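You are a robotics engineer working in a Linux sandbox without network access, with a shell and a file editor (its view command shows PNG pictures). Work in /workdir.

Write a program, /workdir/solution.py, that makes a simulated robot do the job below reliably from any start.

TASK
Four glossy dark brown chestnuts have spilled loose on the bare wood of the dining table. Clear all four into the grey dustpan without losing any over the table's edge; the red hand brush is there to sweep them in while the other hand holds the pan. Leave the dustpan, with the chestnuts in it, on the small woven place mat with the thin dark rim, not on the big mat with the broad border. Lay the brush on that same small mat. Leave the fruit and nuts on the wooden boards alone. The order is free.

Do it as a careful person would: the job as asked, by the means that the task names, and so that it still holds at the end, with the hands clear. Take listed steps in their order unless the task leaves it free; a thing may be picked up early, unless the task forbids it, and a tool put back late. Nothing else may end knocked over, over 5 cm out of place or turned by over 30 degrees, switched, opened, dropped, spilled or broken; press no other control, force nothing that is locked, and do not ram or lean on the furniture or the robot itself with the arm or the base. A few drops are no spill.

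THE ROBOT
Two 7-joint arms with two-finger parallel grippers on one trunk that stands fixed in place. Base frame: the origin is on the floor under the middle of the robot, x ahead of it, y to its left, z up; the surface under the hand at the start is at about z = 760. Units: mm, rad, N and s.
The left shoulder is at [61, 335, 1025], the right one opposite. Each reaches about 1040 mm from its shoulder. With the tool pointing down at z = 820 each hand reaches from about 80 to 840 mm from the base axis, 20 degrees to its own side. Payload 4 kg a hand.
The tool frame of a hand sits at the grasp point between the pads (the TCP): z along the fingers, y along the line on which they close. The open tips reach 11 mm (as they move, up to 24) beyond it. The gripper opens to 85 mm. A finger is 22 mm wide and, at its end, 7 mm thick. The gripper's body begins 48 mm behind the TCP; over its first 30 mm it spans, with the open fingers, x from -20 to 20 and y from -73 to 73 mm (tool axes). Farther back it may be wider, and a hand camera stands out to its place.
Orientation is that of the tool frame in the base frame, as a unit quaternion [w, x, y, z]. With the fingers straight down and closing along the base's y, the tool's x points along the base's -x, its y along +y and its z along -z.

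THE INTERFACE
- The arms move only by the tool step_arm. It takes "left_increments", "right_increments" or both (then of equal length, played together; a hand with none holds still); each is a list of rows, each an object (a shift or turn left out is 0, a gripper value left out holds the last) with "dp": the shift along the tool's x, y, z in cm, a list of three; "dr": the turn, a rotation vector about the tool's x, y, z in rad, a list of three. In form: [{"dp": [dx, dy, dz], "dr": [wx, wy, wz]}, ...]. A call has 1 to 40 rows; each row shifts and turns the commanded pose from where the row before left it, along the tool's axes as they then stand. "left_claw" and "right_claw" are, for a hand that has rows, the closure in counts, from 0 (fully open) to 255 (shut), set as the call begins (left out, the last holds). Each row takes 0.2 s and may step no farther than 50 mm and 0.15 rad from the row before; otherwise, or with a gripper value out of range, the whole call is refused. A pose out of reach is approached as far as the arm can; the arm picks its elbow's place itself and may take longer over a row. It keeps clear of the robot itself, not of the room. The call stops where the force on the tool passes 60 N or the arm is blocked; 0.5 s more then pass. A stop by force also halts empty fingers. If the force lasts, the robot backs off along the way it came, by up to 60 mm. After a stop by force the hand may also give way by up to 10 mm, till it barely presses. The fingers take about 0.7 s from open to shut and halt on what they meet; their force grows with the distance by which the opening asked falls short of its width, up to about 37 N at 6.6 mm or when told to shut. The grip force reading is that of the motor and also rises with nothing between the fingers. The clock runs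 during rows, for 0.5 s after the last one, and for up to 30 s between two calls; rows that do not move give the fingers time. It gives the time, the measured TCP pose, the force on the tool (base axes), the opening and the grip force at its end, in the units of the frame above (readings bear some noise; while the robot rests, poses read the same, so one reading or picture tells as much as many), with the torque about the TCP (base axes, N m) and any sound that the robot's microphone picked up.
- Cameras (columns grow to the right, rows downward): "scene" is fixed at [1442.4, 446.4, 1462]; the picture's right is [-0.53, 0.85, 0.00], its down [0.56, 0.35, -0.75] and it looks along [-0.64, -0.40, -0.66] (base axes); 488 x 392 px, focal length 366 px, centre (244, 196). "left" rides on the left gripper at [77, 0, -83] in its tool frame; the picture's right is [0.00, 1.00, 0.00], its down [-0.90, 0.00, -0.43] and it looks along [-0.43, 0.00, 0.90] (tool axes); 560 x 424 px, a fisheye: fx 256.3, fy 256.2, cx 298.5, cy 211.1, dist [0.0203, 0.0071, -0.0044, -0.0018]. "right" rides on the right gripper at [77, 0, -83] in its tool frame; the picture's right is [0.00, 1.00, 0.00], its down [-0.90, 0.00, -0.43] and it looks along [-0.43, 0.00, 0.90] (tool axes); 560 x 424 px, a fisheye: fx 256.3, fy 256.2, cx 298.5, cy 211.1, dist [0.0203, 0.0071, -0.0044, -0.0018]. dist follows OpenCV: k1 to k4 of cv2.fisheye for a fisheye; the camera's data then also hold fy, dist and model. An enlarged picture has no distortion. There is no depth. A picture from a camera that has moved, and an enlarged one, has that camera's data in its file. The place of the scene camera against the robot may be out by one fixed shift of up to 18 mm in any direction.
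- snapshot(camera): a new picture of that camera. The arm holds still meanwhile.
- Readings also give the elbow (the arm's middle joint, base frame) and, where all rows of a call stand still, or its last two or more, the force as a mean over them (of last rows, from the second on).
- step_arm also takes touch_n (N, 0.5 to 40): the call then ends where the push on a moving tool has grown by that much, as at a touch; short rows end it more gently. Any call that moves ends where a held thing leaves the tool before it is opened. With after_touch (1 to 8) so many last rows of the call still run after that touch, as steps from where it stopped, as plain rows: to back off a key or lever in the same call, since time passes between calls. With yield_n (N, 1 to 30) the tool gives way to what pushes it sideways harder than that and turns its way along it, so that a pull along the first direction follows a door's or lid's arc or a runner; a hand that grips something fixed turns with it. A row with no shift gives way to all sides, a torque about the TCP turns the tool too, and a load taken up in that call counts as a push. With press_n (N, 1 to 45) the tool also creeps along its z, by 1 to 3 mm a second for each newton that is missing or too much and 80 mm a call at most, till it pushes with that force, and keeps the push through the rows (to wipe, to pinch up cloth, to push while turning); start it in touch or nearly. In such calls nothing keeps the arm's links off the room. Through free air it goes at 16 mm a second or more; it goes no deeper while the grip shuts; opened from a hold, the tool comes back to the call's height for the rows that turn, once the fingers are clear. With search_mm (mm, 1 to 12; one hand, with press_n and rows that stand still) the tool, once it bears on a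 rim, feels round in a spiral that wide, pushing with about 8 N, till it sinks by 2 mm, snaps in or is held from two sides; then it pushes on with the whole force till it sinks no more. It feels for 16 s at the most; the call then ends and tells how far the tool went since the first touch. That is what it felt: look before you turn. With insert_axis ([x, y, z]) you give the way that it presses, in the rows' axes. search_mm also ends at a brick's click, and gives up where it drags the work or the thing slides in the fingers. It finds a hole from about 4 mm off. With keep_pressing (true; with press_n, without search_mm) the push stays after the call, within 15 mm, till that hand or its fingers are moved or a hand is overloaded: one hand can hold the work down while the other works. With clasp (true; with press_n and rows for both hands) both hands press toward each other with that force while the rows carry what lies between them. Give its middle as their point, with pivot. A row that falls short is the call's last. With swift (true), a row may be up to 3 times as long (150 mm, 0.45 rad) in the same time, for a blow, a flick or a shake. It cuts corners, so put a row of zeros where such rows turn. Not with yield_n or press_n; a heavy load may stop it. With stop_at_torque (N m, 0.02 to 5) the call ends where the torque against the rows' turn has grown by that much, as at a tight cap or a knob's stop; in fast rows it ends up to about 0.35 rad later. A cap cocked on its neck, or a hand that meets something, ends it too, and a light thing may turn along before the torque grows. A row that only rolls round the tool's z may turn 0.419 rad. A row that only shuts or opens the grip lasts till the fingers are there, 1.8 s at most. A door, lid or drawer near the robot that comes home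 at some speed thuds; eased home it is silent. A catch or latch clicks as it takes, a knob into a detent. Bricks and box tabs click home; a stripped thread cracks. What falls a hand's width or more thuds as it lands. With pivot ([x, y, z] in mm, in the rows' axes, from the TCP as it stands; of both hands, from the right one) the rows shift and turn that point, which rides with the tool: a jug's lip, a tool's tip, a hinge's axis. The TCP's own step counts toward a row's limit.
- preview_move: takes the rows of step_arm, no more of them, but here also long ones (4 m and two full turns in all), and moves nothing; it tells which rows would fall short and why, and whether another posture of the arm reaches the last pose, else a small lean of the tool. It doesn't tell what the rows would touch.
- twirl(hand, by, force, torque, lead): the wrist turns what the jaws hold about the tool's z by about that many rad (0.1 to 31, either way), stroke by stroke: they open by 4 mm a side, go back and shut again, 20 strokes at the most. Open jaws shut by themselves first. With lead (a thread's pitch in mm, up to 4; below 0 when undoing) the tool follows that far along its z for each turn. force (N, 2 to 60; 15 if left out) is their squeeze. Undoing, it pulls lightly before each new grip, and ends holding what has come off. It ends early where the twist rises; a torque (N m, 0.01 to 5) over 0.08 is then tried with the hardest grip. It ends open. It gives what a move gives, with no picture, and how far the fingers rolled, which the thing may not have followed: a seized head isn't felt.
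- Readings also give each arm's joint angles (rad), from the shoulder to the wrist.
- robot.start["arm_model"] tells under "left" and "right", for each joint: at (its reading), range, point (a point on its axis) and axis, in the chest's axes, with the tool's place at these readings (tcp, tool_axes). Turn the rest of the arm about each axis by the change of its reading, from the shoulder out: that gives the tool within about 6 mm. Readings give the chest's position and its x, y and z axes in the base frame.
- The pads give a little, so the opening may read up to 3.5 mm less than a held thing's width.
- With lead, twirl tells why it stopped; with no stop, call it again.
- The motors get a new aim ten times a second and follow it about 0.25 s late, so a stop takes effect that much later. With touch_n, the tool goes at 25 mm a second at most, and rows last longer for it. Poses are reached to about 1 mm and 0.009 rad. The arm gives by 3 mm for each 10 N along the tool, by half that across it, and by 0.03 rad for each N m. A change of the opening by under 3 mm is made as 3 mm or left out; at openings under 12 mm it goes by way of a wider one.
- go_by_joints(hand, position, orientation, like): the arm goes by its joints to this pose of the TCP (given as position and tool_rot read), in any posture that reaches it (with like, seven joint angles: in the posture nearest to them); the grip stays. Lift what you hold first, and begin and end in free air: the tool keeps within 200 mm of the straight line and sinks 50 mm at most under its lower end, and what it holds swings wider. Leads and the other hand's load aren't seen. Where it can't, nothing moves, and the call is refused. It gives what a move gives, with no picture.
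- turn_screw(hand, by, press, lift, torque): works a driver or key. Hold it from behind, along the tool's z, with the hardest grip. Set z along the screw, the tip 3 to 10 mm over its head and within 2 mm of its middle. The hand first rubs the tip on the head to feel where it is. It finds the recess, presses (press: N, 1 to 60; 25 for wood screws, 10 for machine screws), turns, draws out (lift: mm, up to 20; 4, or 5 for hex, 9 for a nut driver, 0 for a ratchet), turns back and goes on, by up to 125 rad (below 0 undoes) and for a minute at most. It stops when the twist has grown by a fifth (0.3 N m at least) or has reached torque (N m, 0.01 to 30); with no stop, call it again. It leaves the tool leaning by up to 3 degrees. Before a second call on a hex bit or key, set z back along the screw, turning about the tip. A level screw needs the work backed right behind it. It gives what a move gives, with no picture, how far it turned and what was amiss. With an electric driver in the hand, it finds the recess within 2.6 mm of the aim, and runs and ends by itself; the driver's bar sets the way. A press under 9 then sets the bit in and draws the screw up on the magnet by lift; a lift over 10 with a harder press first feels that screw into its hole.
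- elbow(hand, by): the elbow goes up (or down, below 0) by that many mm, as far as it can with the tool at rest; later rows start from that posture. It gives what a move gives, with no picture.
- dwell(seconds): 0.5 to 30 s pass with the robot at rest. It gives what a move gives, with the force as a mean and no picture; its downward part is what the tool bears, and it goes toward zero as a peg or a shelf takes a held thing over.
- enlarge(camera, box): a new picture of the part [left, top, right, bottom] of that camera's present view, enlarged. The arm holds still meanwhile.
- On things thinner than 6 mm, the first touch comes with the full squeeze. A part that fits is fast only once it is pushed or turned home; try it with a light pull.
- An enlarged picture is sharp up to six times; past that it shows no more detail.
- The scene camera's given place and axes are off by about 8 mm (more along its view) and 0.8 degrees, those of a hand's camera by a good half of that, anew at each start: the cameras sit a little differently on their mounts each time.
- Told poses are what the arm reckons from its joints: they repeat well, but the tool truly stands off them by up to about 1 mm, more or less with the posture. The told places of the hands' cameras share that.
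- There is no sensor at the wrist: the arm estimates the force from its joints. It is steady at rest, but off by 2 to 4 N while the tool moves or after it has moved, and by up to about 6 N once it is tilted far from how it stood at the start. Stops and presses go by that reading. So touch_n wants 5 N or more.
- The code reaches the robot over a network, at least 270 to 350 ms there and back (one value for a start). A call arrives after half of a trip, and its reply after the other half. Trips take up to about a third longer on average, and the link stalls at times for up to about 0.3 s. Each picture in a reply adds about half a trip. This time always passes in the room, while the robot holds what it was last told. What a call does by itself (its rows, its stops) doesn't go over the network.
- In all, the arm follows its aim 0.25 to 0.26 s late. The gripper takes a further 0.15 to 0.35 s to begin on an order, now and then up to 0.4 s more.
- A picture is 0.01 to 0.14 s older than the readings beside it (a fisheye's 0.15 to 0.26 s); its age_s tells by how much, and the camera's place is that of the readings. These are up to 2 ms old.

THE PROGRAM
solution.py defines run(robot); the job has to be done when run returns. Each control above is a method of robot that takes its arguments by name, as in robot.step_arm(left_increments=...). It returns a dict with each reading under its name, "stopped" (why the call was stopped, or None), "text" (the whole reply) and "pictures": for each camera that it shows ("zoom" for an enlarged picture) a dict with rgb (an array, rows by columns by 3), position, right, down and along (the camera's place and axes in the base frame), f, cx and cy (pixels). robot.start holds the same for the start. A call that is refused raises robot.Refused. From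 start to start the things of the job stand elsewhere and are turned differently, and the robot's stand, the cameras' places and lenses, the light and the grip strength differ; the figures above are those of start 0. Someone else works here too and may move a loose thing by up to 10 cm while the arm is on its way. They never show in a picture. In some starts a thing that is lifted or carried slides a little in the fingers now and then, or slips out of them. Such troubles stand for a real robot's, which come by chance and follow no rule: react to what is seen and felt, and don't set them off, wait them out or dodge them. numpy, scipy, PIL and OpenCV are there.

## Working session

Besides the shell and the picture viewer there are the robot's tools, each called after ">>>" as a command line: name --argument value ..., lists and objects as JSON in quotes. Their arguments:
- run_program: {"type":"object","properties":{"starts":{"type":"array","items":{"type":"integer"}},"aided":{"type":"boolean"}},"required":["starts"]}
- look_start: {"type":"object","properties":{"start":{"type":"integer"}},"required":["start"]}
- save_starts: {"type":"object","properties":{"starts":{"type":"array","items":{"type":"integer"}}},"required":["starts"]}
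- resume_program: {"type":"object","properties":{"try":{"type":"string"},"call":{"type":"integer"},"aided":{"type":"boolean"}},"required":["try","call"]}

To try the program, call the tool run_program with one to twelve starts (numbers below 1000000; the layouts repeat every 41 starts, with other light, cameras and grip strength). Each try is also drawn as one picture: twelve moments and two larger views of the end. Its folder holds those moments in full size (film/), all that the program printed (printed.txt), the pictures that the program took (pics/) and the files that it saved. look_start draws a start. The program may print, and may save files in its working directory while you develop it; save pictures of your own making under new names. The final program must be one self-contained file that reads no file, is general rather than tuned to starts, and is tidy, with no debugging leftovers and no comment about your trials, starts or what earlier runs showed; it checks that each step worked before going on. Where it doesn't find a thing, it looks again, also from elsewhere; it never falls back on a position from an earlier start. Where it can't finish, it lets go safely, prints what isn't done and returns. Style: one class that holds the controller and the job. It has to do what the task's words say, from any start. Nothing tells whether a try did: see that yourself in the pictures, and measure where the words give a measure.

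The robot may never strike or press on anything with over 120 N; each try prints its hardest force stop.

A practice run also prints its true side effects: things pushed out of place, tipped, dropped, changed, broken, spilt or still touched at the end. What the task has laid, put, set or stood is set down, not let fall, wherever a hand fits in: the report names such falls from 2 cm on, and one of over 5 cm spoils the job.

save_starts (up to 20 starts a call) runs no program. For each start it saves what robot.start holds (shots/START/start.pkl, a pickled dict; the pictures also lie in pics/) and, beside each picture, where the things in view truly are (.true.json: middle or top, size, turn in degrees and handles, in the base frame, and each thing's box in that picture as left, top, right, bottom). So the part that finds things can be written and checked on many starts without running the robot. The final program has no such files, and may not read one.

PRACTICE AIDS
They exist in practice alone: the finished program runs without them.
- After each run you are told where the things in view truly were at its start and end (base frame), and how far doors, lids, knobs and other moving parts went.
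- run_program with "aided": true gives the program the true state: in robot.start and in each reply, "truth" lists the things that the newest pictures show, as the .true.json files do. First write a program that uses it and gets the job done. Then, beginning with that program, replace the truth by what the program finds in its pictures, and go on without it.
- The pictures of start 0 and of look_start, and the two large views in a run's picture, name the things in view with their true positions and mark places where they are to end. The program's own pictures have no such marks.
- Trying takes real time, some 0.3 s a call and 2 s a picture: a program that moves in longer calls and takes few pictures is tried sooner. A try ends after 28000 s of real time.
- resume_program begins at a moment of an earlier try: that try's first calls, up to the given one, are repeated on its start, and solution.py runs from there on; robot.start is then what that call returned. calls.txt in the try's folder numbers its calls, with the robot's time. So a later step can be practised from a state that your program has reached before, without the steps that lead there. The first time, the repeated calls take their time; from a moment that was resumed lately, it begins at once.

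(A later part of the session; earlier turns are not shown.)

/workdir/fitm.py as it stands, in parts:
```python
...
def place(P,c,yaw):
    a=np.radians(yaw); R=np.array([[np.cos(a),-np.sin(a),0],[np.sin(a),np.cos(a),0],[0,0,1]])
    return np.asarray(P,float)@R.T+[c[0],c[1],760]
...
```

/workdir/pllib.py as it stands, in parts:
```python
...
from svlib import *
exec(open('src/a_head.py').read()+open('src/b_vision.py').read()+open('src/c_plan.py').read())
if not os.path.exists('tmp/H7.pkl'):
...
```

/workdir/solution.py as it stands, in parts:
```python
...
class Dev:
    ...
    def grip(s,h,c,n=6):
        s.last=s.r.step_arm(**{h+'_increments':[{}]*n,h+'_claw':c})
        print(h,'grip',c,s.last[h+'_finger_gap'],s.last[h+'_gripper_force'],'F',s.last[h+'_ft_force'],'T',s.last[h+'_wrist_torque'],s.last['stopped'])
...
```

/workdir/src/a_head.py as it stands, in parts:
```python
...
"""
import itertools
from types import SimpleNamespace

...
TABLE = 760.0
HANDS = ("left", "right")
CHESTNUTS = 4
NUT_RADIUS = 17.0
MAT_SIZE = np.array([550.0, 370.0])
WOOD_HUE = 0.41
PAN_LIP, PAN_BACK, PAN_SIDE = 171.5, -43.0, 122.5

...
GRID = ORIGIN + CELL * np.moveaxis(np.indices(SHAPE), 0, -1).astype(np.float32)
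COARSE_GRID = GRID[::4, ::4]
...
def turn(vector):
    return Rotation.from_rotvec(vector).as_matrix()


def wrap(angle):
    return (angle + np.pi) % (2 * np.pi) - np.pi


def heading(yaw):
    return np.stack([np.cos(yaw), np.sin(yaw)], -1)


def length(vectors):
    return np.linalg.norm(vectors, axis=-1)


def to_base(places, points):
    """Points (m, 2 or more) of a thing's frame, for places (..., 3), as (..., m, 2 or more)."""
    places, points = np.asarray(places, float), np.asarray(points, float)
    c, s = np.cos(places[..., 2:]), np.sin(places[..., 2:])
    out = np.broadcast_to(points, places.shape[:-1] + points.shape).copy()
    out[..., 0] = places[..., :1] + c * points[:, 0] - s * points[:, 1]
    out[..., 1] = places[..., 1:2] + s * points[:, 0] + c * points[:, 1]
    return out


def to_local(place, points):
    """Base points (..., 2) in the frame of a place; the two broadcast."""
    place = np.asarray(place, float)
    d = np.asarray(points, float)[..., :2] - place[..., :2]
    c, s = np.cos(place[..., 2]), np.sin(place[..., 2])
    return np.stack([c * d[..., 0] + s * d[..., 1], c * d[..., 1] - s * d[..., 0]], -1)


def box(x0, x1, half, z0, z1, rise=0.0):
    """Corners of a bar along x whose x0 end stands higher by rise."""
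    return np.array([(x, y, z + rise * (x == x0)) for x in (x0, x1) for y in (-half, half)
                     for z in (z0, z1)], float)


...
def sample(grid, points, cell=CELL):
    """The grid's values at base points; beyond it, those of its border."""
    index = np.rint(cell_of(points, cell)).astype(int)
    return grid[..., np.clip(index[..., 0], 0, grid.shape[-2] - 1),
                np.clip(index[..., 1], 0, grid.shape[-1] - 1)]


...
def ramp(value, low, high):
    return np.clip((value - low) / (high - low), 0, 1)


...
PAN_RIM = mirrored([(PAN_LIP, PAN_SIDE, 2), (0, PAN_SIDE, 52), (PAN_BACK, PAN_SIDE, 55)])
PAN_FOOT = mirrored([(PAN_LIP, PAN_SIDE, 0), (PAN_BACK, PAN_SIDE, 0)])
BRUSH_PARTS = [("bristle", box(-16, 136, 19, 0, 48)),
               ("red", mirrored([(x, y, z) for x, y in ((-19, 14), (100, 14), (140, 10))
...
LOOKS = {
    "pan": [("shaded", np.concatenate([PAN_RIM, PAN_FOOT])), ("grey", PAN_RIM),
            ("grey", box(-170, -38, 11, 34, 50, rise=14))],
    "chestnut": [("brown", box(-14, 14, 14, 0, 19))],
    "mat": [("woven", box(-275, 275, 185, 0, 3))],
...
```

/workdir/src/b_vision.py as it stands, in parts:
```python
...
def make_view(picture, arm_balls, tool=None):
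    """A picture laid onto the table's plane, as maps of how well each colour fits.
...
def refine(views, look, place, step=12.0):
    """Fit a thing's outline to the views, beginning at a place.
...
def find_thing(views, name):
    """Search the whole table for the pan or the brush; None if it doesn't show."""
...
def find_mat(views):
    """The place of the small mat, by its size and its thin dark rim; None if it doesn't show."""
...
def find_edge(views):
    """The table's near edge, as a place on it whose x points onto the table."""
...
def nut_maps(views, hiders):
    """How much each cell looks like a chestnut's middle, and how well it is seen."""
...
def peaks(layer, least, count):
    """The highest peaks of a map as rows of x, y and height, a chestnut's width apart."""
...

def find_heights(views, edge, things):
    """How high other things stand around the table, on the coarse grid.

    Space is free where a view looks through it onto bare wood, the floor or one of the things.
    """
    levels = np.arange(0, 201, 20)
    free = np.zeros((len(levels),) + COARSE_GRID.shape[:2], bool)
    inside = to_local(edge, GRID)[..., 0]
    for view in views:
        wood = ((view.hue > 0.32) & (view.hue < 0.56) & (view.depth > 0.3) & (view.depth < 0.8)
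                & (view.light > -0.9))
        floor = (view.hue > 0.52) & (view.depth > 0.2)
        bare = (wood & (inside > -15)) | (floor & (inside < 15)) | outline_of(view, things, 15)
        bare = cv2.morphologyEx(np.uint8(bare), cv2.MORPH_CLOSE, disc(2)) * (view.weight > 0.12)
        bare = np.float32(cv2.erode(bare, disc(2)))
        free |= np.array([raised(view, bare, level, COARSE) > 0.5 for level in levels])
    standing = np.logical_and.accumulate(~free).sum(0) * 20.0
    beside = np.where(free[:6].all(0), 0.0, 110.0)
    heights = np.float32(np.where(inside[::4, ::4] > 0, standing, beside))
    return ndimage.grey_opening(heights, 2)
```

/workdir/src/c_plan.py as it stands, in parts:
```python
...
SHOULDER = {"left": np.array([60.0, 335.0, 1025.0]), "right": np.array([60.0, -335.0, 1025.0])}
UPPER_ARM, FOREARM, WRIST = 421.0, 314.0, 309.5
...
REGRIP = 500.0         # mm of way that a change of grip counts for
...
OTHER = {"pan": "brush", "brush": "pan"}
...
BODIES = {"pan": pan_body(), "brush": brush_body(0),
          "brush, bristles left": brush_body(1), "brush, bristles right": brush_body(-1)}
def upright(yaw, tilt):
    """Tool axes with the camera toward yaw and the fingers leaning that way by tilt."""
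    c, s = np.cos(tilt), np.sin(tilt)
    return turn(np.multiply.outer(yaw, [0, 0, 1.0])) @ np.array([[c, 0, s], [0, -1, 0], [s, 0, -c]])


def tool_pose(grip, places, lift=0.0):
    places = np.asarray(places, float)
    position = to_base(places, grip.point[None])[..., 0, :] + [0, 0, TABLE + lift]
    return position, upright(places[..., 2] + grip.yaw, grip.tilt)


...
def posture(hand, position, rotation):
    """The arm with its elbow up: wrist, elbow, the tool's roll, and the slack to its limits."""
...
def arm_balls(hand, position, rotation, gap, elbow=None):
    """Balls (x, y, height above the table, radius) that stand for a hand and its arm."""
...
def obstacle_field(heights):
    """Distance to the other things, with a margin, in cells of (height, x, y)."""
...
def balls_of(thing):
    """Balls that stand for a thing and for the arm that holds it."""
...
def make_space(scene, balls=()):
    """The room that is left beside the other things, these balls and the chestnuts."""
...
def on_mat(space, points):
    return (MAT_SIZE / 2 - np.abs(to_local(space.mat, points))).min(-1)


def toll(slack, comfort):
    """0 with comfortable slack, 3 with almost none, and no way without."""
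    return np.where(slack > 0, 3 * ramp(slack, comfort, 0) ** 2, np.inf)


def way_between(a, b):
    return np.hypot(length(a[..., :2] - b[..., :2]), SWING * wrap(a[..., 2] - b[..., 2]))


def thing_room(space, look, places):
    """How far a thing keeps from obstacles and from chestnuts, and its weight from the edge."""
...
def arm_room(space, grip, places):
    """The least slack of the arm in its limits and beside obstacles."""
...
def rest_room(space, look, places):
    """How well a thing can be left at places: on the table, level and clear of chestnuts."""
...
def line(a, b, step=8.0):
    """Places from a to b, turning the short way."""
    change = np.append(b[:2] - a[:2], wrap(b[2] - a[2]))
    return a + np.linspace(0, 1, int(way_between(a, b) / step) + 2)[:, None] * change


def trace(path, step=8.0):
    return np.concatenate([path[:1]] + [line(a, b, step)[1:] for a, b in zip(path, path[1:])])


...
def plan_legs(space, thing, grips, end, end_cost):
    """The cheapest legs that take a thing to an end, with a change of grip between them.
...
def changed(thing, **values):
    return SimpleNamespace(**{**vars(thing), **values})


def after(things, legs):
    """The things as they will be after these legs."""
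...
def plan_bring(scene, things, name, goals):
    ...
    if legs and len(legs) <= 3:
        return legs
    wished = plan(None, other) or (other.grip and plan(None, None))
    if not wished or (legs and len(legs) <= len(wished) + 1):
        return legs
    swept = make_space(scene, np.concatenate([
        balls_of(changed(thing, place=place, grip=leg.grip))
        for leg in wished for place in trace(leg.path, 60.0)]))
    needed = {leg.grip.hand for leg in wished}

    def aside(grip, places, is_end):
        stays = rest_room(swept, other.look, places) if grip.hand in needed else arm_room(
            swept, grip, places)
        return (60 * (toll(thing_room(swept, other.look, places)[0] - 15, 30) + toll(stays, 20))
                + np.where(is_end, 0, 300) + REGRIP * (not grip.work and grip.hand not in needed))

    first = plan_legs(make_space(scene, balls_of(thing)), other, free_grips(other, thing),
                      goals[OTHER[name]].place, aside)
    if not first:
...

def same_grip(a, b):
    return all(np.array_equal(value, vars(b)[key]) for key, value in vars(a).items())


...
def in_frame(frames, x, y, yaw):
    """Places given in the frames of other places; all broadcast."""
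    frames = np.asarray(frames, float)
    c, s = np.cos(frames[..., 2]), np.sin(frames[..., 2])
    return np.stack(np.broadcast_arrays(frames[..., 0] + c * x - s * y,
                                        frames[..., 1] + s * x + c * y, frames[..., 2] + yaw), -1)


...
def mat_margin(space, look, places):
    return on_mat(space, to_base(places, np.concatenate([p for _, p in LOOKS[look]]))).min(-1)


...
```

```bash
cd /workdir; cat > src/d_job.py <<'EOF'


# ---------------------------------------------------------------- the job

TRAVEL = 1020.0        # height at which an empty hand goes from place to place
LOW, HIGH = 11.0, 28.0  # how far a carried thing is lifted, and how far over a chestnut
OPENING = 40.0         # how much wider than a grip the fingers open
PARKED = {"left": (1.1, 520), "right": (-1.1, 520)}
LOOKOUTS = [(0, 500), (-0.7, 520), (-0.85, 720), (-0.25, 720), (0.4, 720), (0.75, 520)]


def lookout(hand, azimuth, radius):
    """A pose from which the hand's camera looks straight down."""
    return np.array([*(SHOULDER[hand][:2] + radius * heading(azimuth)), 1120]), upright(azimuth, 0.4)


def within_reach(hand, position, rotation):
    """The pose, shifted toward the shoulder or away from it as far as the arm needs."""
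    outward = (position - WRIST * rotation[:, 2] - SHOULDER[hand]) * [1, 1, 0]
    shifts = np.arange(-200, 201, 5.0)
    spots = position + shifts[:, None] * outward / length(outward)
    slack = posture(hand, spots, rotation)[3]
    return spots[np.argmax(np.minimum(slack, 12) - 0.01 * np.abs(shifts))], rotation


def joints_near(hand, position, rotation):
    """Rough joint angles of the posture with the elbow up."""
    wrist, elbow, roll, _ = posture(hand, position, rotation)
    upper, fore = (elbow - SHOULDER[hand]) / UPPER_ARM, (wrist - elbow) / length(wrist - elbow)
    azimuth = np.arctan2(*(wrist - SHOULDER[hand])[1::-1])
    radial = np.append(heading(azimuth), 0)
    lean = [np.arctan2(link @ radial, link[2]) % (2 * np.pi) for link in (fore, rotation[:, 2])]
    lift = np.arctan2(upper @ radial, upper[2])
    sign = 1 if hand == "right" else -1
    return [sign * azimuth, lift, 0, lean[0] - lift, 0, lean[1] - lean[0], sign * roll]


class Sweeper:
    """Moves the arms, keeps track of what lies on the table, and does the job."""

    def __init__(self, robot):
        self.robot = robot
        self.reading = robot.start
        self.scene = None
        self.things = {}
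        self.refused = []
        self.stains = np.zeros((0, 2))

    # ------------------------------------------------------------ arms

    def pose(self, hand):
        w, x, y, z = self.reading[hand + "_tool_rot"]
        return (np.array(self.reading[hand + "_position"], float),
                Rotation.from_quat([x, y, z, w]).as_matrix())

    def held_by(self, hand):
        return next((t for t in self.things.values() if t.grip and t.grip.hand == hand), None)

    def rows(self, hand, poses, step=45.0, swing=0.14):
        position, rotation = self.pose(hand)
        rows = []
        for spot, axes in poses:
            spin = Rotation.from_matrix(rotation.T @ axes).as_rotvec()
            count = int(max(length(spot - position) / step, length(spin) / swing)) + 1
            for _ in range(count):
                rows.append({"dp": ((spot - position) @ rotation / count / 10).tolist(),
                             "dr": (spin / count).tolist()})
                rotation = rotation @ turn(spin / count)
            position = spot
        return rows

    def play(self, rows, **options):
        """Play rows for one hand or both; tells whether they were stopped."""
        count = max(map(len, rows.values())) + 1
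        for first in range(0, count, 40):
            self.reading = self.robot.step_arm(**options, **{
                hand + "_increments": (own + [{}] * count)[first:min(first + 40, count)]
                for hand, own in rows.items()})
            self.follow_grips()
            if self.reading["stopped"]:
                return True
        return False

    def follow_grips(self):
        """Held things go with the hands, unless they have slipped out."""
        for name, thing in self.things.items():
            if thing.grip:
                position, rotation = self.pose(thing.grip.hand)
                yaw = np.arctan2(rotation[0, 1], -rotation[1, 1]) - thing.grip.yaw
                thing.place = in_frame([*position[:2], yaw], *-thing.grip.point[:2], 0)
                if self.reading[thing.grip.hand + "_finger_gap"] < 0.35 * thing.grip.width:
                    thing.grip = None
                    raise RuntimeError(f"the {name} slipped out of the fingers")

    def move(self, hand, poses, step=45.0, swing=0.14, **options):
        stopped = self.play({hand: self.rows(hand, poses, step, swing)}, **options)
        position, rotation = self.pose(hand)
        if stopped or length(position - poses[-1][0]) > 12 or np.trace(
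                rotation.T @ poses[-1][1]) < 2.99:
            raise RuntimeError(f"the {hand} hand didn't get there: {self.reading['stopped']}")

    def first_miss(self, hand, poses):
        """The first of some 30 poses along a way that the arm wouldn't reach, if there is one."""
        poses = poses[::-1][::len(poses) // 30 + 1][::-1]
        text = self.robot.preview_move(**{hand + "_increments": self.rows(hand, poses, 1e4, 9)})["text"]
        miss = re.search(r"fall short\D*(\d+)", text)
        return poses[min(int(miss.group(1)), len(poses)) - 1] if miss else None

    def set_fingers(self, hand, gap):
        self.play({hand: [{}] * 4}, **{hand + "_claw": int(np.clip(3 * (85 - gap), 0, 255))})

    def rise(self, hand):
        position, rotation = self.pose(hand)
        if position[2] < TRAVEL - 20:
            self.play({hand: self.rows(hand, [
                within_reach(hand, position + [0, 0, 60], rotation),
                within_reach(hand, np.append(position[:2], TRAVEL), rotation)])})

    def travel(self, hand, position, rotation):
        """Take an empty hand to a pose through the free air above all things."""
        self.rise(hand)
        above = within_reach(hand, np.append(position[:2], max(position[2], TRAVEL)), rotation)[0]
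        x, y, z, w = Rotation.from_matrix(rotation).as_quat().tolist()
        self.reading = self.robot.go_by_joints(
            hand=hand, position=above.tolist(), orientation=[w, x, y, z],
            like=[float(angle) for angle in joints_near(hand, above, rotation)])
        if length(self.pose(hand)[0] - position) > 12:
            self.move(hand, [within_reach(hand, position, rotation)])

    def make_room(self, hand):
        """Park the other hand at its side, unless it holds something."""
        other = HANDS[hand == "left"]
        parked = lookout(other, *PARKED[other])
        if not self.held_by(other) and length(self.pose(other)[0] - parked[0]) > 30:
            self.travel(other, *parked)

    # ------------------------------------------------------------ looking

    def view(self, hand):
        other = HANDS[hand == "left"]
        arm = arm_balls(other, *self.pose(other), self.reading[other + "_finger_gap"],
                        np.array(self.reading[other + "_elbow"], float))
        picture = self.robot.snapshot(camera=hand)["pictures"][hand]
        return make_view(picture, arm * [1, 1, 1, 1.35] + [0, 0, TABLE, 0],
                         (*self.pose(hand), self.reading[hand + "_finger_gap"]))

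    def look_around(self, lookouts):
        for hand in HANDS:
            self.rise(hand)
        for hand in HANDS[::-1] if self.pose("right")[0][1] > -150 else HANDS:
            self.travel(hand, *lookout(hand, *lookouts[0]))
        views = [self.view(hand) for hand in HANDS]
        for spot in lookouts[1:]:
            self.play({hand: self.rows(hand, [lookout(hand, *spot)]) for hand in HANDS})
            views += [self.view(hand) for hand in HANDS]
        return views

    def look_at(self, point):
        hand = min(HANDS, key=lambda hand: length(point - SHOULDER[hand][:2]))
        offset = point - SHOULDER[hand][:2]
        self.make_room(hand)
        self.travel(hand, *lookout(hand, np.arctan2(offset[1], offset[0]),
                                   np.clip(length(offset) - 90, 380, 740)))
        return self.view(hand)

    def survey(self):
        """With empty hands, find the table's edge, the things and all that is in the way."""
        views = self.look_around(LOOKOUTS)
        edge = find_edge(views)
        wanted = (to_local(edge, COARSE_GRID)[..., 0] > 0) & (length(COARSE_GRID) < 1050)
        for _ in range(4):
            thin = wanted & (sum(view.weight[::4, ::4] for view in views) < 0.6)
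            if thin.sum() < 100:
                break
            point = COARSE_GRID.reshape(-1, 2)[cv2.blur(np.float32(thin), (35, 35)).argmax()]
            views.append(self.look_at(point))
            wanted &= length(COARSE_GRID - point) > 200
        for again in (True, False):
            mat, fits = find_mat(views), {name: find_thing(views, name) for name in OTHER}
            missing = [name for name, found in {"mat": mat, **fits}.items() if found is None]
            if not missing:
                self.things = {name: SimpleNamespace(look=fit.look, place=fit.place, grip=None,
                                                     load=np.zeros((0, 2)))
                               for name, fit in fits.items()}
                self.scene = SimpleNamespace(edge=find_edge(views), mat=mat, refused=self.refused,
                                             nuts=np.zeros((0, 2)))
                if self.count_chestnuts(views) or not again:
                    break
            if not again:
                raise RuntimeError("can't find the " + " or the ".join(missing))
            views += self.look_around([(0.2, 420), (-0.45, 400), (-0.55, 740), (0.1, 740), (0.8, 720)])
        self.scene.field = obstacle_field(find_heights(
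            views, self.scene.edge,
            [(thing.look, thing.place) for thing in self.things.values()] + [("mat", mat)]
            + [("chestnut", (*nut, 0)) for nut in self.scene.nuts]))

    def count_chestnuts(self, views):
        """Bring the chestnuts up to date; tells whether all are accounted for."""
        scene, pan, brush = self.scene, self.things["pan"], self.things["brush"]
        score, support, load = find_chestnuts(views, pan.place, brush)
        pan.load = pan.load if load is None else load
        score[(to_local(scene.edge, GRID)[..., 0] < 5) | (length(GRID) > 1150)] = 0
        found = peaks(score, 0.4, 10)
        found = found[nearest(found[:, :2], self.stains) > 20]
        found[:, 2] += 0.15 * (nearest(found[:, :2], scene.nuts) < 30)
        found = found[np.argsort(-found[:, 2])]
        hidden = scene.nuts[(sample(support, scene.nuts) < 0.2) & (nearest(scene.nuts, found) > 30)]
        count = max(CHESTNUTS - len(pan.load) - len(hidden), (found[:, 2] > 0.7).sum())
        scene.nuts = np.concatenate([found[found[:, 2] > 0.48][:count, :2], hidden])
        return len(scene.nuts) + len(pan.load) >= CHESTNUTS

    def glance(self, names, hands):
        """Look again from where the hands are; tells whether all is still where it was."""
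        views = [self.view(hand) for hand in hands]
        same = True
        for name in names:
            thing = self.things[name]
            fit = refine(views, thing.look, thing.place)
            if fit.quality < 0.6 or way_between(fit.place, thing.place) > 25:
                fit = find_thing(views, name)
            if fit is None:
                raise RuntimeError(f"the {name} isn't where it was")
            moved = way_between(fit.place, thing.place) + 100 * (fit.look != thing.look)
            if thing.grip and moved > 20:
                raise RuntimeError(f"the {name} has shifted in the fingers")
            if not thing.grip:
                thing.look, thing.place = fit.look, fit.place
            same &= moved < 25
        before = self.scene.nuts
        known = len(before) + len(self.things["pan"].load)
        if not self.count_chestnuts(views) and known >= CHESTNUTS:
            raise RuntimeError("a chestnut isn't where it was")
        return same and (nearest(self.scene.nuts, before) < 25).all()

    # ------------------------------------------------------------ handling

    def ground(self, thing, places):
        """The height of what a thing would stand on at places."""
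        foot = to_base(places, BODIES[thing.look].foot)
        return MAT_HEIGHT * (on_mat(self.scene, foot).max(-1) > 0)

    def held_pose(self, thing, place, lift, pitch=0.0):
        """The hand's pose for a thing lifted that far off the table, its front raised by pitch."""
        position, rotation = tool_pose(thing.grip, place, thing.sag + lift)
        return position, turn(np.append(-pitch * heading(place[2] + np.pi / 2), 0)) @ rotation

    def take(self, grip):
        """Grip a thing; tells whether it was still where the plan had it."""
        thing, hand = self.things[grip.name], grip.hand
        position, rotation = tool_pose(grip, thing.place)
        self.travel(hand, position - 110 * rotation[:, 2] + [0, 0, 50], rotation)
        self.set_fingers(hand, grip.width + OPENING)
        if not self.glance([grip.name], [hand]):
            return False
        position, rotation = tool_pose(grip, thing.place, self.ground(thing, thing.place))
        self.move(hand, [within_reach(hand, position + [0, 0, 55], rotation)])
        self.move(hand, [(position, rotation)], 5, touch_n=8)
        self.set_fingers(hand, 0)
        if not 0.5 * grip.width < self.reading[hand + "_finger_gap"] < grip.width + 6:
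            self.set_fingers(hand, grip.width + OPENING)
            raise RuntimeError(f"the fingers missed the {grip.name}")
        thing.grip, thing.sag, thing.fresh = changed(grip), 0.0, True
        self.follow_grips()
        return self.glance([grip.name], [hand])

    def carry(self, thing, path):
        """Carry a thing along a path, just off the table but clear of chestnuts, and set it down."""
        hand, loaded = thing.grip.hand, len(thing.load) > 0
        places = trace(np.concatenate([[thing.place], path[1:]]), 12.0 if loaded else 18.0)
        balls = to_base(places, BODIES[thing.look].balls)
        over = (nearest(balls, self.scene.nuts) - balls[..., 3]).min(-1) < NUT_RADIUS + 10
        lifts = np.where(ndimage.maximum_filter1d(over, 5), HIGH, LOW)
        pitch = 0.035 if loaded else 0.01
        poses = [self.held_pose(thing, place, lift, pitch) for place, lift in zip(places, lifts)]
        miss = self.first_miss(hand, poses)
        if miss:
            if thing.fresh:
                self.refused.append((hand, *miss))
            raise RuntimeError(f"the {hand} arm can't carry the {thing.grip.name} that way")
        self.move(hand, poses[:1], 8)
        self.move(hand, poses)
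        thing.fresh = False
        self.set_down(thing)

    def set_down(self, thing):
        """Lower a thing till the table bears it, and feel whether it still sits right in the hand."""
        hand, ground = thing.grip.hand, self.ground(thing, thing.place)
        pitch = -0.02 * (thing.look == "pan")
        self.move(hand, [self.held_pose(thing, thing.place, LOW, pitch)], 8, 0.03)
        lowest = self.held_pose(thing, thing.place, ground - 10, pitch)
        touched = self.play({hand: self.rows(hand, [lowest], 2)}, touch_n=6)
        thing.sag = self.pose(hand)[0][2] - TABLE - ground - thing.grip.point[2]
        return touched and abs(thing.sag) < 8

    def release(self, thing):
        grip, thing.grip = thing.grip, None
        self.set_fingers(grip.hand, grip.width + OPENING)
        self.rise(grip.hand)

    def follow(self, legs):
        """Go through the legs of a plan; tells whether the plan held to its end."""
        for leg in legs:
            thing = self.things[leg.grip.name]
            if thing.grip and not same_grip(thing.grip, leg.grip):
                self.release(thing)
            self.make_room(leg.grip.hand)
            if not thing.grip and not self.take(leg.grip):
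                return False
            if way_between(trace(leg.path), thing.place).max() > 5:
                self.carry(thing, leg.path)
            if leg.leave:
                self.release(thing)
            elif abs(thing.sag) > 8:
                raise RuntimeError(f"the {leg.grip.name} has slid in the fingers")
        return True

    # ------------------------------------------------------------ sweeping

    def stroke(self, way):
        """Push the chestnuts along with the bristles just off the table, and draw the brush back."""
        brush, pan = self.things["brush"], self.things["pan"]
        hand, face = brush.grip.hand, BODIES[brush.look].face
        places = line(brush.place, way.stroke[-1], 5.0)
        inside = PAN_LIP + face - to_local(pan.place, places)[:, 0] if way.inside else -100
        lifts = 3 + np.maximum(ndimage.maximum_filter1d(self.ground(brush, places), 7),
                               ramp(inside, -25, 5) * (4 + self.ground(pan, pan.place)))
        poses = [self.held_pose(brush, place, lift) for place, lift in zip(places, lifts)]
        miss = self.first_miss(hand, poses)
        if miss:
            if brush.fresh:
                self.refused.append((hand, *miss))
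            raise RuntimeError(f"the {hand} arm can't make that stroke")
        self.move(hand, poses[:1])
        self.move(hand, poses, touch_n=15)
        back = max(np.max(inside) + 35, 30)
        self.carry_back(brush, places[way_between(places, places[-1]) <= back][0])

    def carry_back(self, brush, place):
        self.move(brush.grip.hand, [self.held_pose(brush, spot, LOW + MAT_HEIGHT)
                                    for spot in (brush.place, place)], 20)
        self.set_down(brush)

    def sweep(self):
        """Plan and make one stroke; tells whether there was a way to do so."""
        plan = plan_sweep(self.scene, self.things)
        if plan is None:
            return False
        way, legs = plan
        aims = self.scene.nuts[way.taken]
        if not self.follow(legs) or not self.glance(list(OTHER), HANDS):
            return True
        if (nearest(aims, self.scene.nuts) > 18).any():
            return True
        self.stroke(way)
        scene, pan = self.scene, self.things["pan"]
        taken = nearest(scene.nuts, aims) <= 18
        along = (way.stroke[-1] - way.stroke[0])[:2]
        along /= length(along)
        ends = aims + along * ((way.stroke[-1, :2] - aims) @ along + 32)[:, None]
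        scene.nuts = scene.nuts[~taken]
        if way.inside:
            pan.load = np.concatenate([pan.load, to_local(pan.place, ends)])
        else:
            scene.nuts = np.concatenate([scene.nuts, ends])
        self.glance(list(OTHER), HANDS)
        stayed = nearest(scene.nuts, aims) < 8
        self.stains = np.concatenate([self.stains, scene.nuts[stayed]])
        scene.nuts = scene.nuts[~stayed]
        return True

    def let_go(self):
        """Set down whatever the hands hold, where it can stand, and lift them clear."""
        for name in ("brush", "pan"):
            thing = self.things.get(name)
            for step in (self.find_rest, self.set_down, self.release):
                if thing and thing.grip:
                    with contextlib.suppress(RuntimeError, self.robot.Refused):
                        step(thing)
        for hand in HANDS:
            self.rise(hand)

    def find_rest(self, thing):
        legs = plan_rest(self.scene, self.things, thing.grip.name)
        if legs:
            self.carry(thing, legs[0].path)

    def undone(self):
        """What the last survey shows is left to do."""
        if self.scene is None:
            return ["the things weren't found"]
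        left = [f"the {name} isn't on the small mat" for name, thing in self.things.items()
                if mat_margin(self.scene, thing.look, thing.place) < 0]
        loose = max(CHESTNUTS - len(self.things["pan"].load), len(self.scene.nuts))
        return left + [f"{loose} of the chestnuts not in the pan"] * (loose > 0)

    def work(self):
        for _ in range(30):
            if not len(self.scene.nuts) or not self.sweep():
                break
        for _ in range(4):
            legs = plan_tidy(self.scene, self.things)
            if legs is None:
                raise RuntimeError("no way to the mat")
            if self.follow(legs):
                break

    def run(self):
        for _ in range(10):
            try:
                self.survey()
                if not self.undone():
                    print("Done: the pan with the chestnuts and the brush are on the small mat.")
                    return
                self.work()
            except (RuntimeError, self.robot.Refused) as trouble:
                print(f"Looking again, as {trouble}.")
            self.let_go()
        print("Not done: " + "; ".join(self.undone() or ["the end wasn't checked"]) + ".")


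def run(robot):
    Sweeper(robot).run()
EOF
python3 - <<'EOF'
import re
p='src/a_head.py'; s=open(p).read()
s=s.replace("import itertools\n","import contextlib\nimport re\n")
s=s.replace("MAT_SIZE = np.array([550.0, 370.0])\n","MAT_SIZE = np.array([550.0, 370.0])\nMAT_HEIGHT = 3.0\n")
s=s.replace('''def to_base(places, points):''','''def nearest(points, others):
    """How far each point is from the nearest of the others, seen from above."""
    return length(points[..., None, :2] - others[:, :2]).min(-1, initial=1e4)


def to_base(places, points):''')
s=s.replace('''    "chestnut": [(''','''    "walls": [("grey", np.array([(PAN_LIP, y, 0), (0, y, 52), (PAN_BACK, y, 55), (PAN_BACK, y, 0)]))
              for y in (-PAN_SIDE, PAN_SIDE)] + [("grey", box(PAN_BACK, PAN_BACK, PAN_SIDE, 0, 55)),
                                                 ("grey", PAN_HANDLE)],
    "chestnut": [(''')
s=s.replace('''("grey", PAN_RIM),
            ("grey", box(-170, -38, 11, 34, 50, rise=14))],''','''("grey", PAN_RIM),
            ("grey", PAN_HANDLE)],''')
s=s.replace("BRUSH_PARTS = [","PAN_HANDLE = box(-170, -38, 11, 34, 50, rise=14)\nBRUSH_PARTS = [",1)
open(p,'w').write(s)
p='src/b_vision.py'; s=open(p).read()
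s=s.replace('''def find_heights(''','''def find_chestnuts(views, pan, brush):
    """The maps of loose chestnuts, and those in the pan in its frame (None if it doesn't show)."""
    score, support = nut_maps(views, [("walls", pan), (brush.look, brush.place)])
    x, y = np.moveaxis(to_local(pan, GRID), -1, 0)
    inside = (x > PAN_BACK) & (x < PAN_LIP - 30) & (np.abs(y) < PAN_SIDE)
    load = to_local(pan, peaks(score * inside, 0.25, CHESTNUTS))
    shown = (support[inside & (x > 0) & (np.abs(y) < 90)] > 0.15).mean() > 0.9
    return score * ~inside, support, load if shown else None


def find_heights(''')
open(p,'w').write(s)
p='src/c_plan.py'; s=open(p).read()
s=s.replace('''def same_grip(a, b):''','''def plan_rest(scene, things, name):
    """The leg that takes a held thing to where it can be left; none if it can be left as it is."""
    thing = things[name]
    space = make_space(scene, balls_of(things[OTHER[name]]))

    def room(places):
        return np.minimum(rest_room(space, thing.look, places), thing_room(space, thing.look, places)[0])

    if room(thing.place) > 0:
        return []
    return plan_legs(space, thing, [], thing.place, lambda _, places, __: 60 * toll(room(places), 20))


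def same_grip(a, b):''')
s=s.replace('''        return (60 * (toll(thing_room(swept, other.look, places)[0] - 15, 30) + toll(stays, 20))
                + np.where(is_end, 0, 300) + REGRIP * (not grip.work and grip.hand not in needed))''','''        handy = np.max([arm_room(swept_free, own, places) for own in BODIES[other.look].grips
                        if own.work], 0) > 10
        return (60 * (toll(thing_room(swept, other.look, places)[0] - 15, 30) + toll(stays, 20))
                + np.where(is_end, 0, 300) + REGRIP * (not grip.work and grip.hand not in needed)
                + 3 * REGRIP * ~handy)''')
s=s.replace('''    needed = {leg.grip.hand for leg in wished}
''','''    needed = {leg.grip.hand for leg in wished}
    swept_free = make_space(scene, balls_of(changed(thing, place=goal.place, grip=goal.grip)))
''')
open(p,'w').write(s)
EOF
cat > src/z_debug.py <<'EOF'


# ======== debug wrapper (development builds only)
import pickle, time, traceback
_log = open('log.txt', 'w'); _shots = []
def _ps(p): return f"({p[0]:.0f},{p[1]:.0f},{np.degrees(wrap(p[2])):.0f})"
def _gs(g): return f"{g.name}:{g.hand[0]}{tuple(int(x) for x in g.point[:2])}{'+' if g.yaw==0 else '-' if g.yaw>3 else '>'}{g.tilt}"
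def _L(s, *a): print(f"[{s.reading['time_s']:.0f} c{s.robot.n}]", *a, file=_log, flush=True)
class _Robot:
    def __init__(s, r): s.r = r; s.start = r.start; s.Refused = r.Refused; s.n = 0; s.truth = {}; s.job = None
    def __getattr__(s, k):
        def call(**a):
            out = getattr(s.r, k)(**a); s.n += 1
            if out.get('stopped') and 'as much as was asked' not in out['stopped']: print(f'   c{s.n} STOP', out['stopped'], file=_log)
            if k == 'preview_move' and 'every row' not in out['text']: print('   PREVIEW', out['text'][:260], file=_log)
            if k == 'snapshot':
                j = s.job; pic = dict(out['pictures'][a['camera']]); pic['rgb'] = cv2.imencode('.png', pic['rgb'])[1]
                s.truth = out.get('truth') or []
                _shots.append(dict(call=s.n, hand=a['camera'], pic=pic, truth=s.truth, reading={k: v for k, v in j.reading.items() if k not in ('pictures', 'truth')},
                                   things={n: changed(t) for n, t in j.things.items()}, nuts=None if j.scene is None else j.scene.nuts.copy()))
            return out
        return call
def _state(s):
    o = ' '.join(f"{t.look}{_ps(t.place)}" for t in s.things.values())
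    if s.scene is not None: o += ' nuts ' + ' '.join(f'({x:.0f},{y:.0f})' for x, y in s.scene.nuts) + ' load ' + ' '.join(f'({x:.0f},{y:.0f})' for x, y in s.things['pan'].load)
    return o
def _err(s, names):
    o = ''
    for n in names:
        for t in s.robot.truth:
            if t['name'] == {'pan': 'dustpan', 'brush': 'hand brush'}[n] and 'centre' in t:
                T = np.array([*t['centre'][:2], np.radians(t['yaw'])]); e = to_local(T, s.things[n].place)
                o += f" E{n}({e[0]:.0f},{e[1]:.0f},{np.degrees(wrap(s.things[n].place[2]-T[2])):.1f} z{t['centre'][2]:.0f} t{t.get('tilt')})"
    T = np.array([t['centre'][:2] for t in s.robot.truth if t['name'] == 'chestnut' and 'centre' in t]).reshape(-1, 2)
    if len(T): o += ' Enuts ' + ' '.join(f'{d:.0f}' for d in nearest(s.scene.nuts, T))
    return o
def _wrap(name, before=None, after=None):
    f = getattr(Sweeper, name)
    def g(s, *a, **k):
        if before: _L(s, name, before(s, *a))
        try: r = f(s, *a, **k)
        except Exception as e:
            if not getattr(e, 'seen', 0): _L(s, 'EXC in', name, repr(e)[:300], '|', _state(s)); e.seen = 1
            raise
        if after: _L(s, name, after(s, r, *a))
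        return r
    setattr(Sweeper, name, g)
_wrap('survey', None, lambda s, r: _state(s) + ' mat' + _ps(s.scene.mat) + ' edge' + _ps(s.scene.edge))
_wrap('glance', None, lambda s, r, n, h: f"{'ok' if r else 'CHANGED'} {_state(s).split(' nuts')[1]}" + _err(s, n))
_wrap('take', lambda s, g: _gs(g) + _ps(s.things[g.name].place))
_wrap('carry', None, lambda s, r, t, p: t.look + ' ' + ''.join(_ps(x) for x in p[1:]) + f" sag {t.sag:.1f} j{np.round(s.reading[t.grip.hand+'_joint angles'],1)}")
_wrap('stroke', lambda s, w: f"{'IN' if w.inside else 'gather'} {w.taken.sum()} cost {w.cost:.0f} {_ps(w.stroke[0])}->{_ps(w.stroke[-1])}", lambda s, r, w: f"sag {s.things['brush'].sag:.1f}")
_wrap('follow', lambda s, legs: ''.join((l.grip.name[0].upper() if l.grip.hand == 'left' else l.grip.name[0]) + '.' * l.leave for l in legs))
_wrap('look_at', lambda s, p: np.round(p))
_wrap('let_go', lambda s: '')
_wrap('work')
_plans = []
def _keep(f):
    def g(scene, things, *a):
        t0 = time.time(); state = (f.__name__, changed(scene, field=np.int8(np.clip(scene.field[:34], -5, 120)), refused=list(scene.refused)), {n: changed(t) for n, t in things.items()})
        r = f(scene, things, *a); _plans.append(state)
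        if r is None or time.time() - t0 > 20: print(f'   {f.__name__} #{len(_plans)-1} {"NONE" if r is None else ""} {time.time()-t0:.0f}s', file=_log, flush=True)
        return r
    return g
plan_sweep, plan_tidy = _keep(plan_sweep), _keep(plan_tidy)
def run(robot):
    r = _Robot(robot); r.job = Sweeper(r); t0 = time.time()
    try: r.job.run()
    except Exception: traceback.print_exc(file=_log); print(traceback.format_exc()[-600:])
    finally:
        pickle.dump(_shots, open('shots.pkl', 'wb'))
        import gzip; pickle.dump(_plans, gzip.open('plans.pkl.gz', 'wb'))
        _L(r.job, f'END real {time.time()-t0:.0f}s pictures {len(_shots)}')
EOF
cat > build.sh <<'EOF'
#!/bin/sh
cd /workdir; cat src/a_head.py src/b_vision.py src/c_plan.py src/d_job.py > solution.py
[ "$1" = final ] || cat src/z_debug.py >> solution.py
python3 -c "import ast;ast.parse(open('solution.py').read())" && wc -l solution.py
EOF
chmod +x build.sh; ./build.sh; python3 simjob.py 1 2 5 6
```

```text
1594 solution.py
 1 b.p.Pb[S1 672] bP[S1 558] bP[S1 734] bP[S1 464] | P.b. m22 22 11s
 2 b.p.Pb[S3 325] bPb[S1 559] | P.b. m42 33 12s
 5 b.p.Pb[S2 328] b[S1 211] bP[S1 566] | P.b. m52 42 8s
 6 b.p.Pb[S3 188] bP[S1 545] | P.b. m42 45 11s
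```

>>> run_program --starts '[2]' --aided true

```text
start 2: the program ran to its end; ended at 583 s after 257 calls; force stops 0; side effects: none; picture: runs/013_start2/film.png
truly, at the start (base frame, mm): chestnut middle [548.0, -110.0, 769.0], turned 146.0 degrees; dustpan top [915.0, -206.0, 765.0], turned 11.0 degrees; chestnut middle [568.0, -314.0, 770.0], turned 13.0 degrees; chestnut middle [574.0, -258.0, 769.0], turned -44.0 degrees; chestnut middle [571.0, -448.0, 769.0], turned -131.0 degrees; dustpan middle [878.0, -213.0, 792.0], turned 11.0 degrees; bamboo place mat middle [810.0, 280.0, 762.0], turned 90.0 degrees; hand brush middle [655.0, 19.0, 799.0], turned 2.0 degrees; torch spark button middle [827.0, -532.0, 908.0], slid to -0.0 (shut 0.0, open 4.0); torch gas valve middle [855.0, -531.0, 887.0], turned to 0.0 degrees (shut 0.0, open 90.0); cook's torch middle [838.0, -562.0, 832.0], turned 20.0 degrees
truly, at the end (base frame, mm): chestnut middle [945.0, 264.0, 777.0], turned -70.0 degrees; dustpan top [903.0, 266.0, 768.0], turned 0.0 degrees; chestnut middle [931.0, 233.0, 777.0], turned 166.0 degrees; chestnut middle [934.0, 200.0, 777.0], turned 151.0 degrees; chestnut middle [910.0, 274.0, 777.0], turned -26.0 degrees; dustpan middle [865.0, 267.0, 795.0], turned 0.0 degrees; bamboo place mat middle [810.0, 280.0, 762.0], turned 90.0 degrees; hand brush middle [615.0, 265.0, 802.0], turned 90.0 degrees; tealight block middle [662.0, 735.0, 785.0], turned -57.0 degrees
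truly, parts that move: torch spark button slides from 0 (shut) to 4 (open) mm: -0 at the start, -0 to -0 on the way, -0 at the end; torch gas valve turns from 0 (shut) to 90 (open) degrees: 0 at the start, 0 to 0 on the way, 0 at the end
Looking again, as the pan has slid in the fingers.
Looking again, as the brush has shifted in the fingers.
Done: the pan with the chestnuts and the brush are on the small mat.
```

```bash
cd /workdir; cut -c1-220 runs/013_start2/log.txt
```

```text
[37 c19] survey pan(881,-217,11) brush(659,19,2) nuts (550,-112) (578,-260) (570,-318) (570,-450) load  mat(814,279,0) edge(488,0,0)
[37 c19] follow B.p.PPbP
[54 c20] take brush:l(-45, 0)+0.3(659,19,2)
[63 c24] glance ok  (578,-258) (572,-315) (575,-450) (550,-112) load  Ebrush(1,-0,0.6 z799 t0) Enuts 4 5 4 3
[71 c28] glance ok  (578,-258) (572,-315) (575,-450) (550,-112) load  Ebrush(1,1,0.5 z799 t0) Enuts 4 5 4 3
[82 c33] carry brush (650,275,45) sag 0.7 j[ 0.5  0.8  0.4  1.6  0.   0.7 -1.1]
[92 c36] take pan:r(-85, 0)+0.75(881,-217,11)
[99 c40] glance ok  (578,-258) (572,-315) (575,-450) (550,-112) load  Epan(4,-5,-0.0 z792 t0) Enuts 4 5 4 3
[107 c44] glance ok  (578,-258) (572,-315) (575,-450) (550,-112) load  Epan(2,-0,-0.3 z792 t0) Enuts 4 5 4 3
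[118 c49] carry pan (750,-50,-30) sag 0.7 j[ 1.3  1.4  1.3  1.2 -0.7  0.8 -0.9]
[129 c52] take pan:l(-85, 0)+0.35(750,-50,-30)
[137 c56] glance ok  (575,-260) (555,-120) (570,-318) (575,-450) load  Epan(0,-1,0.2 z792 t0) Enuts 2 12 4 4
[146 c60] glance ok  (575,-260) (555,-120) (570,-318) (575,-450) load  Epan(-1,0,-0.1 z792 t0) Enuts 2 12 4 4
[155 c65] carry pan (725,75,-90)(705,72,-105) sag 12.3 j[-0.   1.2 -0.6  0.6  0.2  1.4  1.6]
[155 c65] EXC in follow RuntimeError('the pan has slid in the fingers') | pan(707,73,-105) brush(650,274,45) nuts (575,-260) (555,-120) (570,-318) (575,-450) load 
[155 c65] let_go 
[194 c88] survey pan(710,69,-105) brush(656,278,45) nuts (550,-112) (570,-318) (578,-260) (570,-452) load  mat(814,279,0) edge(488,0,0)
[194 c88] follow PPbP
[208 c89] take pan:l(-85, 0)+0.35(710,69,-105)
[217 c93] glance ok  (550,-112) (570,-318) (578,-260) (570,-452) load  Epan(-3,-0,-0.4 z795 t1) Enuts 3 4 4 5
[225 c97] glance ok  (550,-112) (570,-318) (578,-260) (570,-452) load  Epan(-3,-1,-0.4 z795 t1) Enuts 3 4 4 5
[233 c102] carry pan (710,69,-105) sag 4.0 j[ 0.   1.3 -0.3  0.5 -0.1  1.4  1.7]
[245 c107] carry pan (825,100,-45)(950,275,-15)(950,300,-15) sag 0.9 j[-0.   1.3  0.1  0.5 -0.2  1.1  0.4]
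[245 c107] take brush:r(-45, 0)+0.3(656,278,45)
[254 c111] glance ok  (550,-112) (570,-318) (578,-260) (570,-452) load  Ebrush(7,-4,-0.0 z802 t0) Enuts 3 4 4 5
[262 c115] glance ok  (550,-112) (570,-318) (578,-260) (570,-452) load  Ebrush(8,-1,-1.1 z802 t0) Enuts 3 4 4 5
[283 c121] carry brush (700,-100,45)(725,-175,45)(725,-400,45)(600,-525,15)(525,-500,-15)(498,-488,-15) sag -1.1 j[-0.4  0.5  0.   2.2 -0.3  0.2  0.4]
[294 c126] carry pan (710,69,-105) sag 3.7 j[ 0.   1.3 -0.3  0.5 -0.   1.4  1.7]
[294 c128] glance ok  (575,-452) (575,-308) (550,-112) (578,-260) load  Epan(-3,-1,-0.3 z795 t0) Ebrush(7,-1,-0.2 z799 t0) Enuts 6 10 3 4
[294 c128] stroke IN 3 cost -274 (498,-488,-15)->(627,-10,-15)
[326 c136] stroke sag -1.0
[326 c138] EXC in glance RuntimeError('the brush has shifted in the fingers') | pan(711,69,-105) brush(594,-131,-15) nuts (550,-112) load (66,-36) (66,-44) (66,-1)
[326 c138] let_go 
[336 c143] carry brush (600,-200,-15) sag -0.9 j[ 0.7  0.7  0.5  1.9 -0.3  0.4 -0.3]
[382 c170] survey pan(716,69,-105) brush(594,-201,-15) nuts (550,-112) load (73,3) (77,-64) (76,-28) mat(814,279,0) edge(488,0,0)
[382 c170] follow Pb
[394 c171] take pan:l(-85, 0)+0.35(716,69,-105)
[403 c175] glance ok  (550,-112) load (82,-66) (76,3) (79,-28) Epan(-1,-1,-0.7 z795 t1) Enuts 3
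[412 c179] glance ok  (550,-112) load (82,-66) (76,3) (79,-28) Epan(-2,0,0.3 z795 t1) Enuts 3
[420 c184] carry pan (663,84,-120) sag -2.8 j[ 0.   1.2 -0.3  0.6 -0.   1.5  1.9]
[420 c184] take brush:r(-45, 0)-0(594,-201,-15)
[432 c188] glance ok  (548,-102) load (63,-68) (61,1) (63,-33) Ebrush(-9,3,0.2 z799 t0) Enuts 8
[440 c192] glance ok  (548,-102) load (63,-68) (61,1) (63,-33) Ebrush(-8,-0,0.1 z799 t1) Enuts 8
[453 c197] carry brush (600,-300,-75)(600,-250,-165)(575,-188,150) sag 1.2 j[ 0.6  0.9  0.8  1.4 -0.7  1.1 -0.2]
[453 c199] glance ok  (548,-102) load (63,-68) (61,1) (63,-33) Epan(-2,-0,0.2 z796 t1) Ebrush(-9,1,-0.1 z799 t0) Enuts 8
[453 c199] stroke IN 1 cost 633 (575,-188,150)->(667,-30,150)
[472 c205] stroke sag 1.2
[472 c207] glance ok   load (63,-68) (61,1) (63,-33) (64,0) Epan(-2,-0,0.2 z796 t1) Ebrush(-9,-0,-0.0 z799 t0) Enuts 
[472 c207] follow P.b.B.
[488 c212] carry pan (864,269,0) sag -2.2 j[ 0.3  1.   0.3  1.1 -0.4  0.7  0.1]
[507 c220] carry brush (600,150,90) sag 1.9 j[ 0.9  1.2  1.   0.6 -0.9  1.5 -2. ]
[519 c223] take brush:l(-45, 0)+0.3(600,150,90)
[529 c227] glance ok   load (63,-68) (61,1) (63,-33) (64,0) Ebrush(4,-2,0.5 z802 t0) Enuts 
[537 c231] glance ok   load (63,-68) (61,1) (63,-33) (64,0) Ebrush(4,-0,-0.2 z802 t0) Enuts 
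[546 c236] carry brush (614,269,90) sag -0.6 j[ 0.4  0.9  0.2  1.3  0.2  1.1 -2. ]
[551 c238] let_go 
[582 c257] survey pan(869,266,0) brush(618,265,90) nuts  load (49,9) (74,-64) (84,-1) (71,-36) mat(814,279,0) edge(488,0,0)
[582 c257] END real 1756s pictures 72
```

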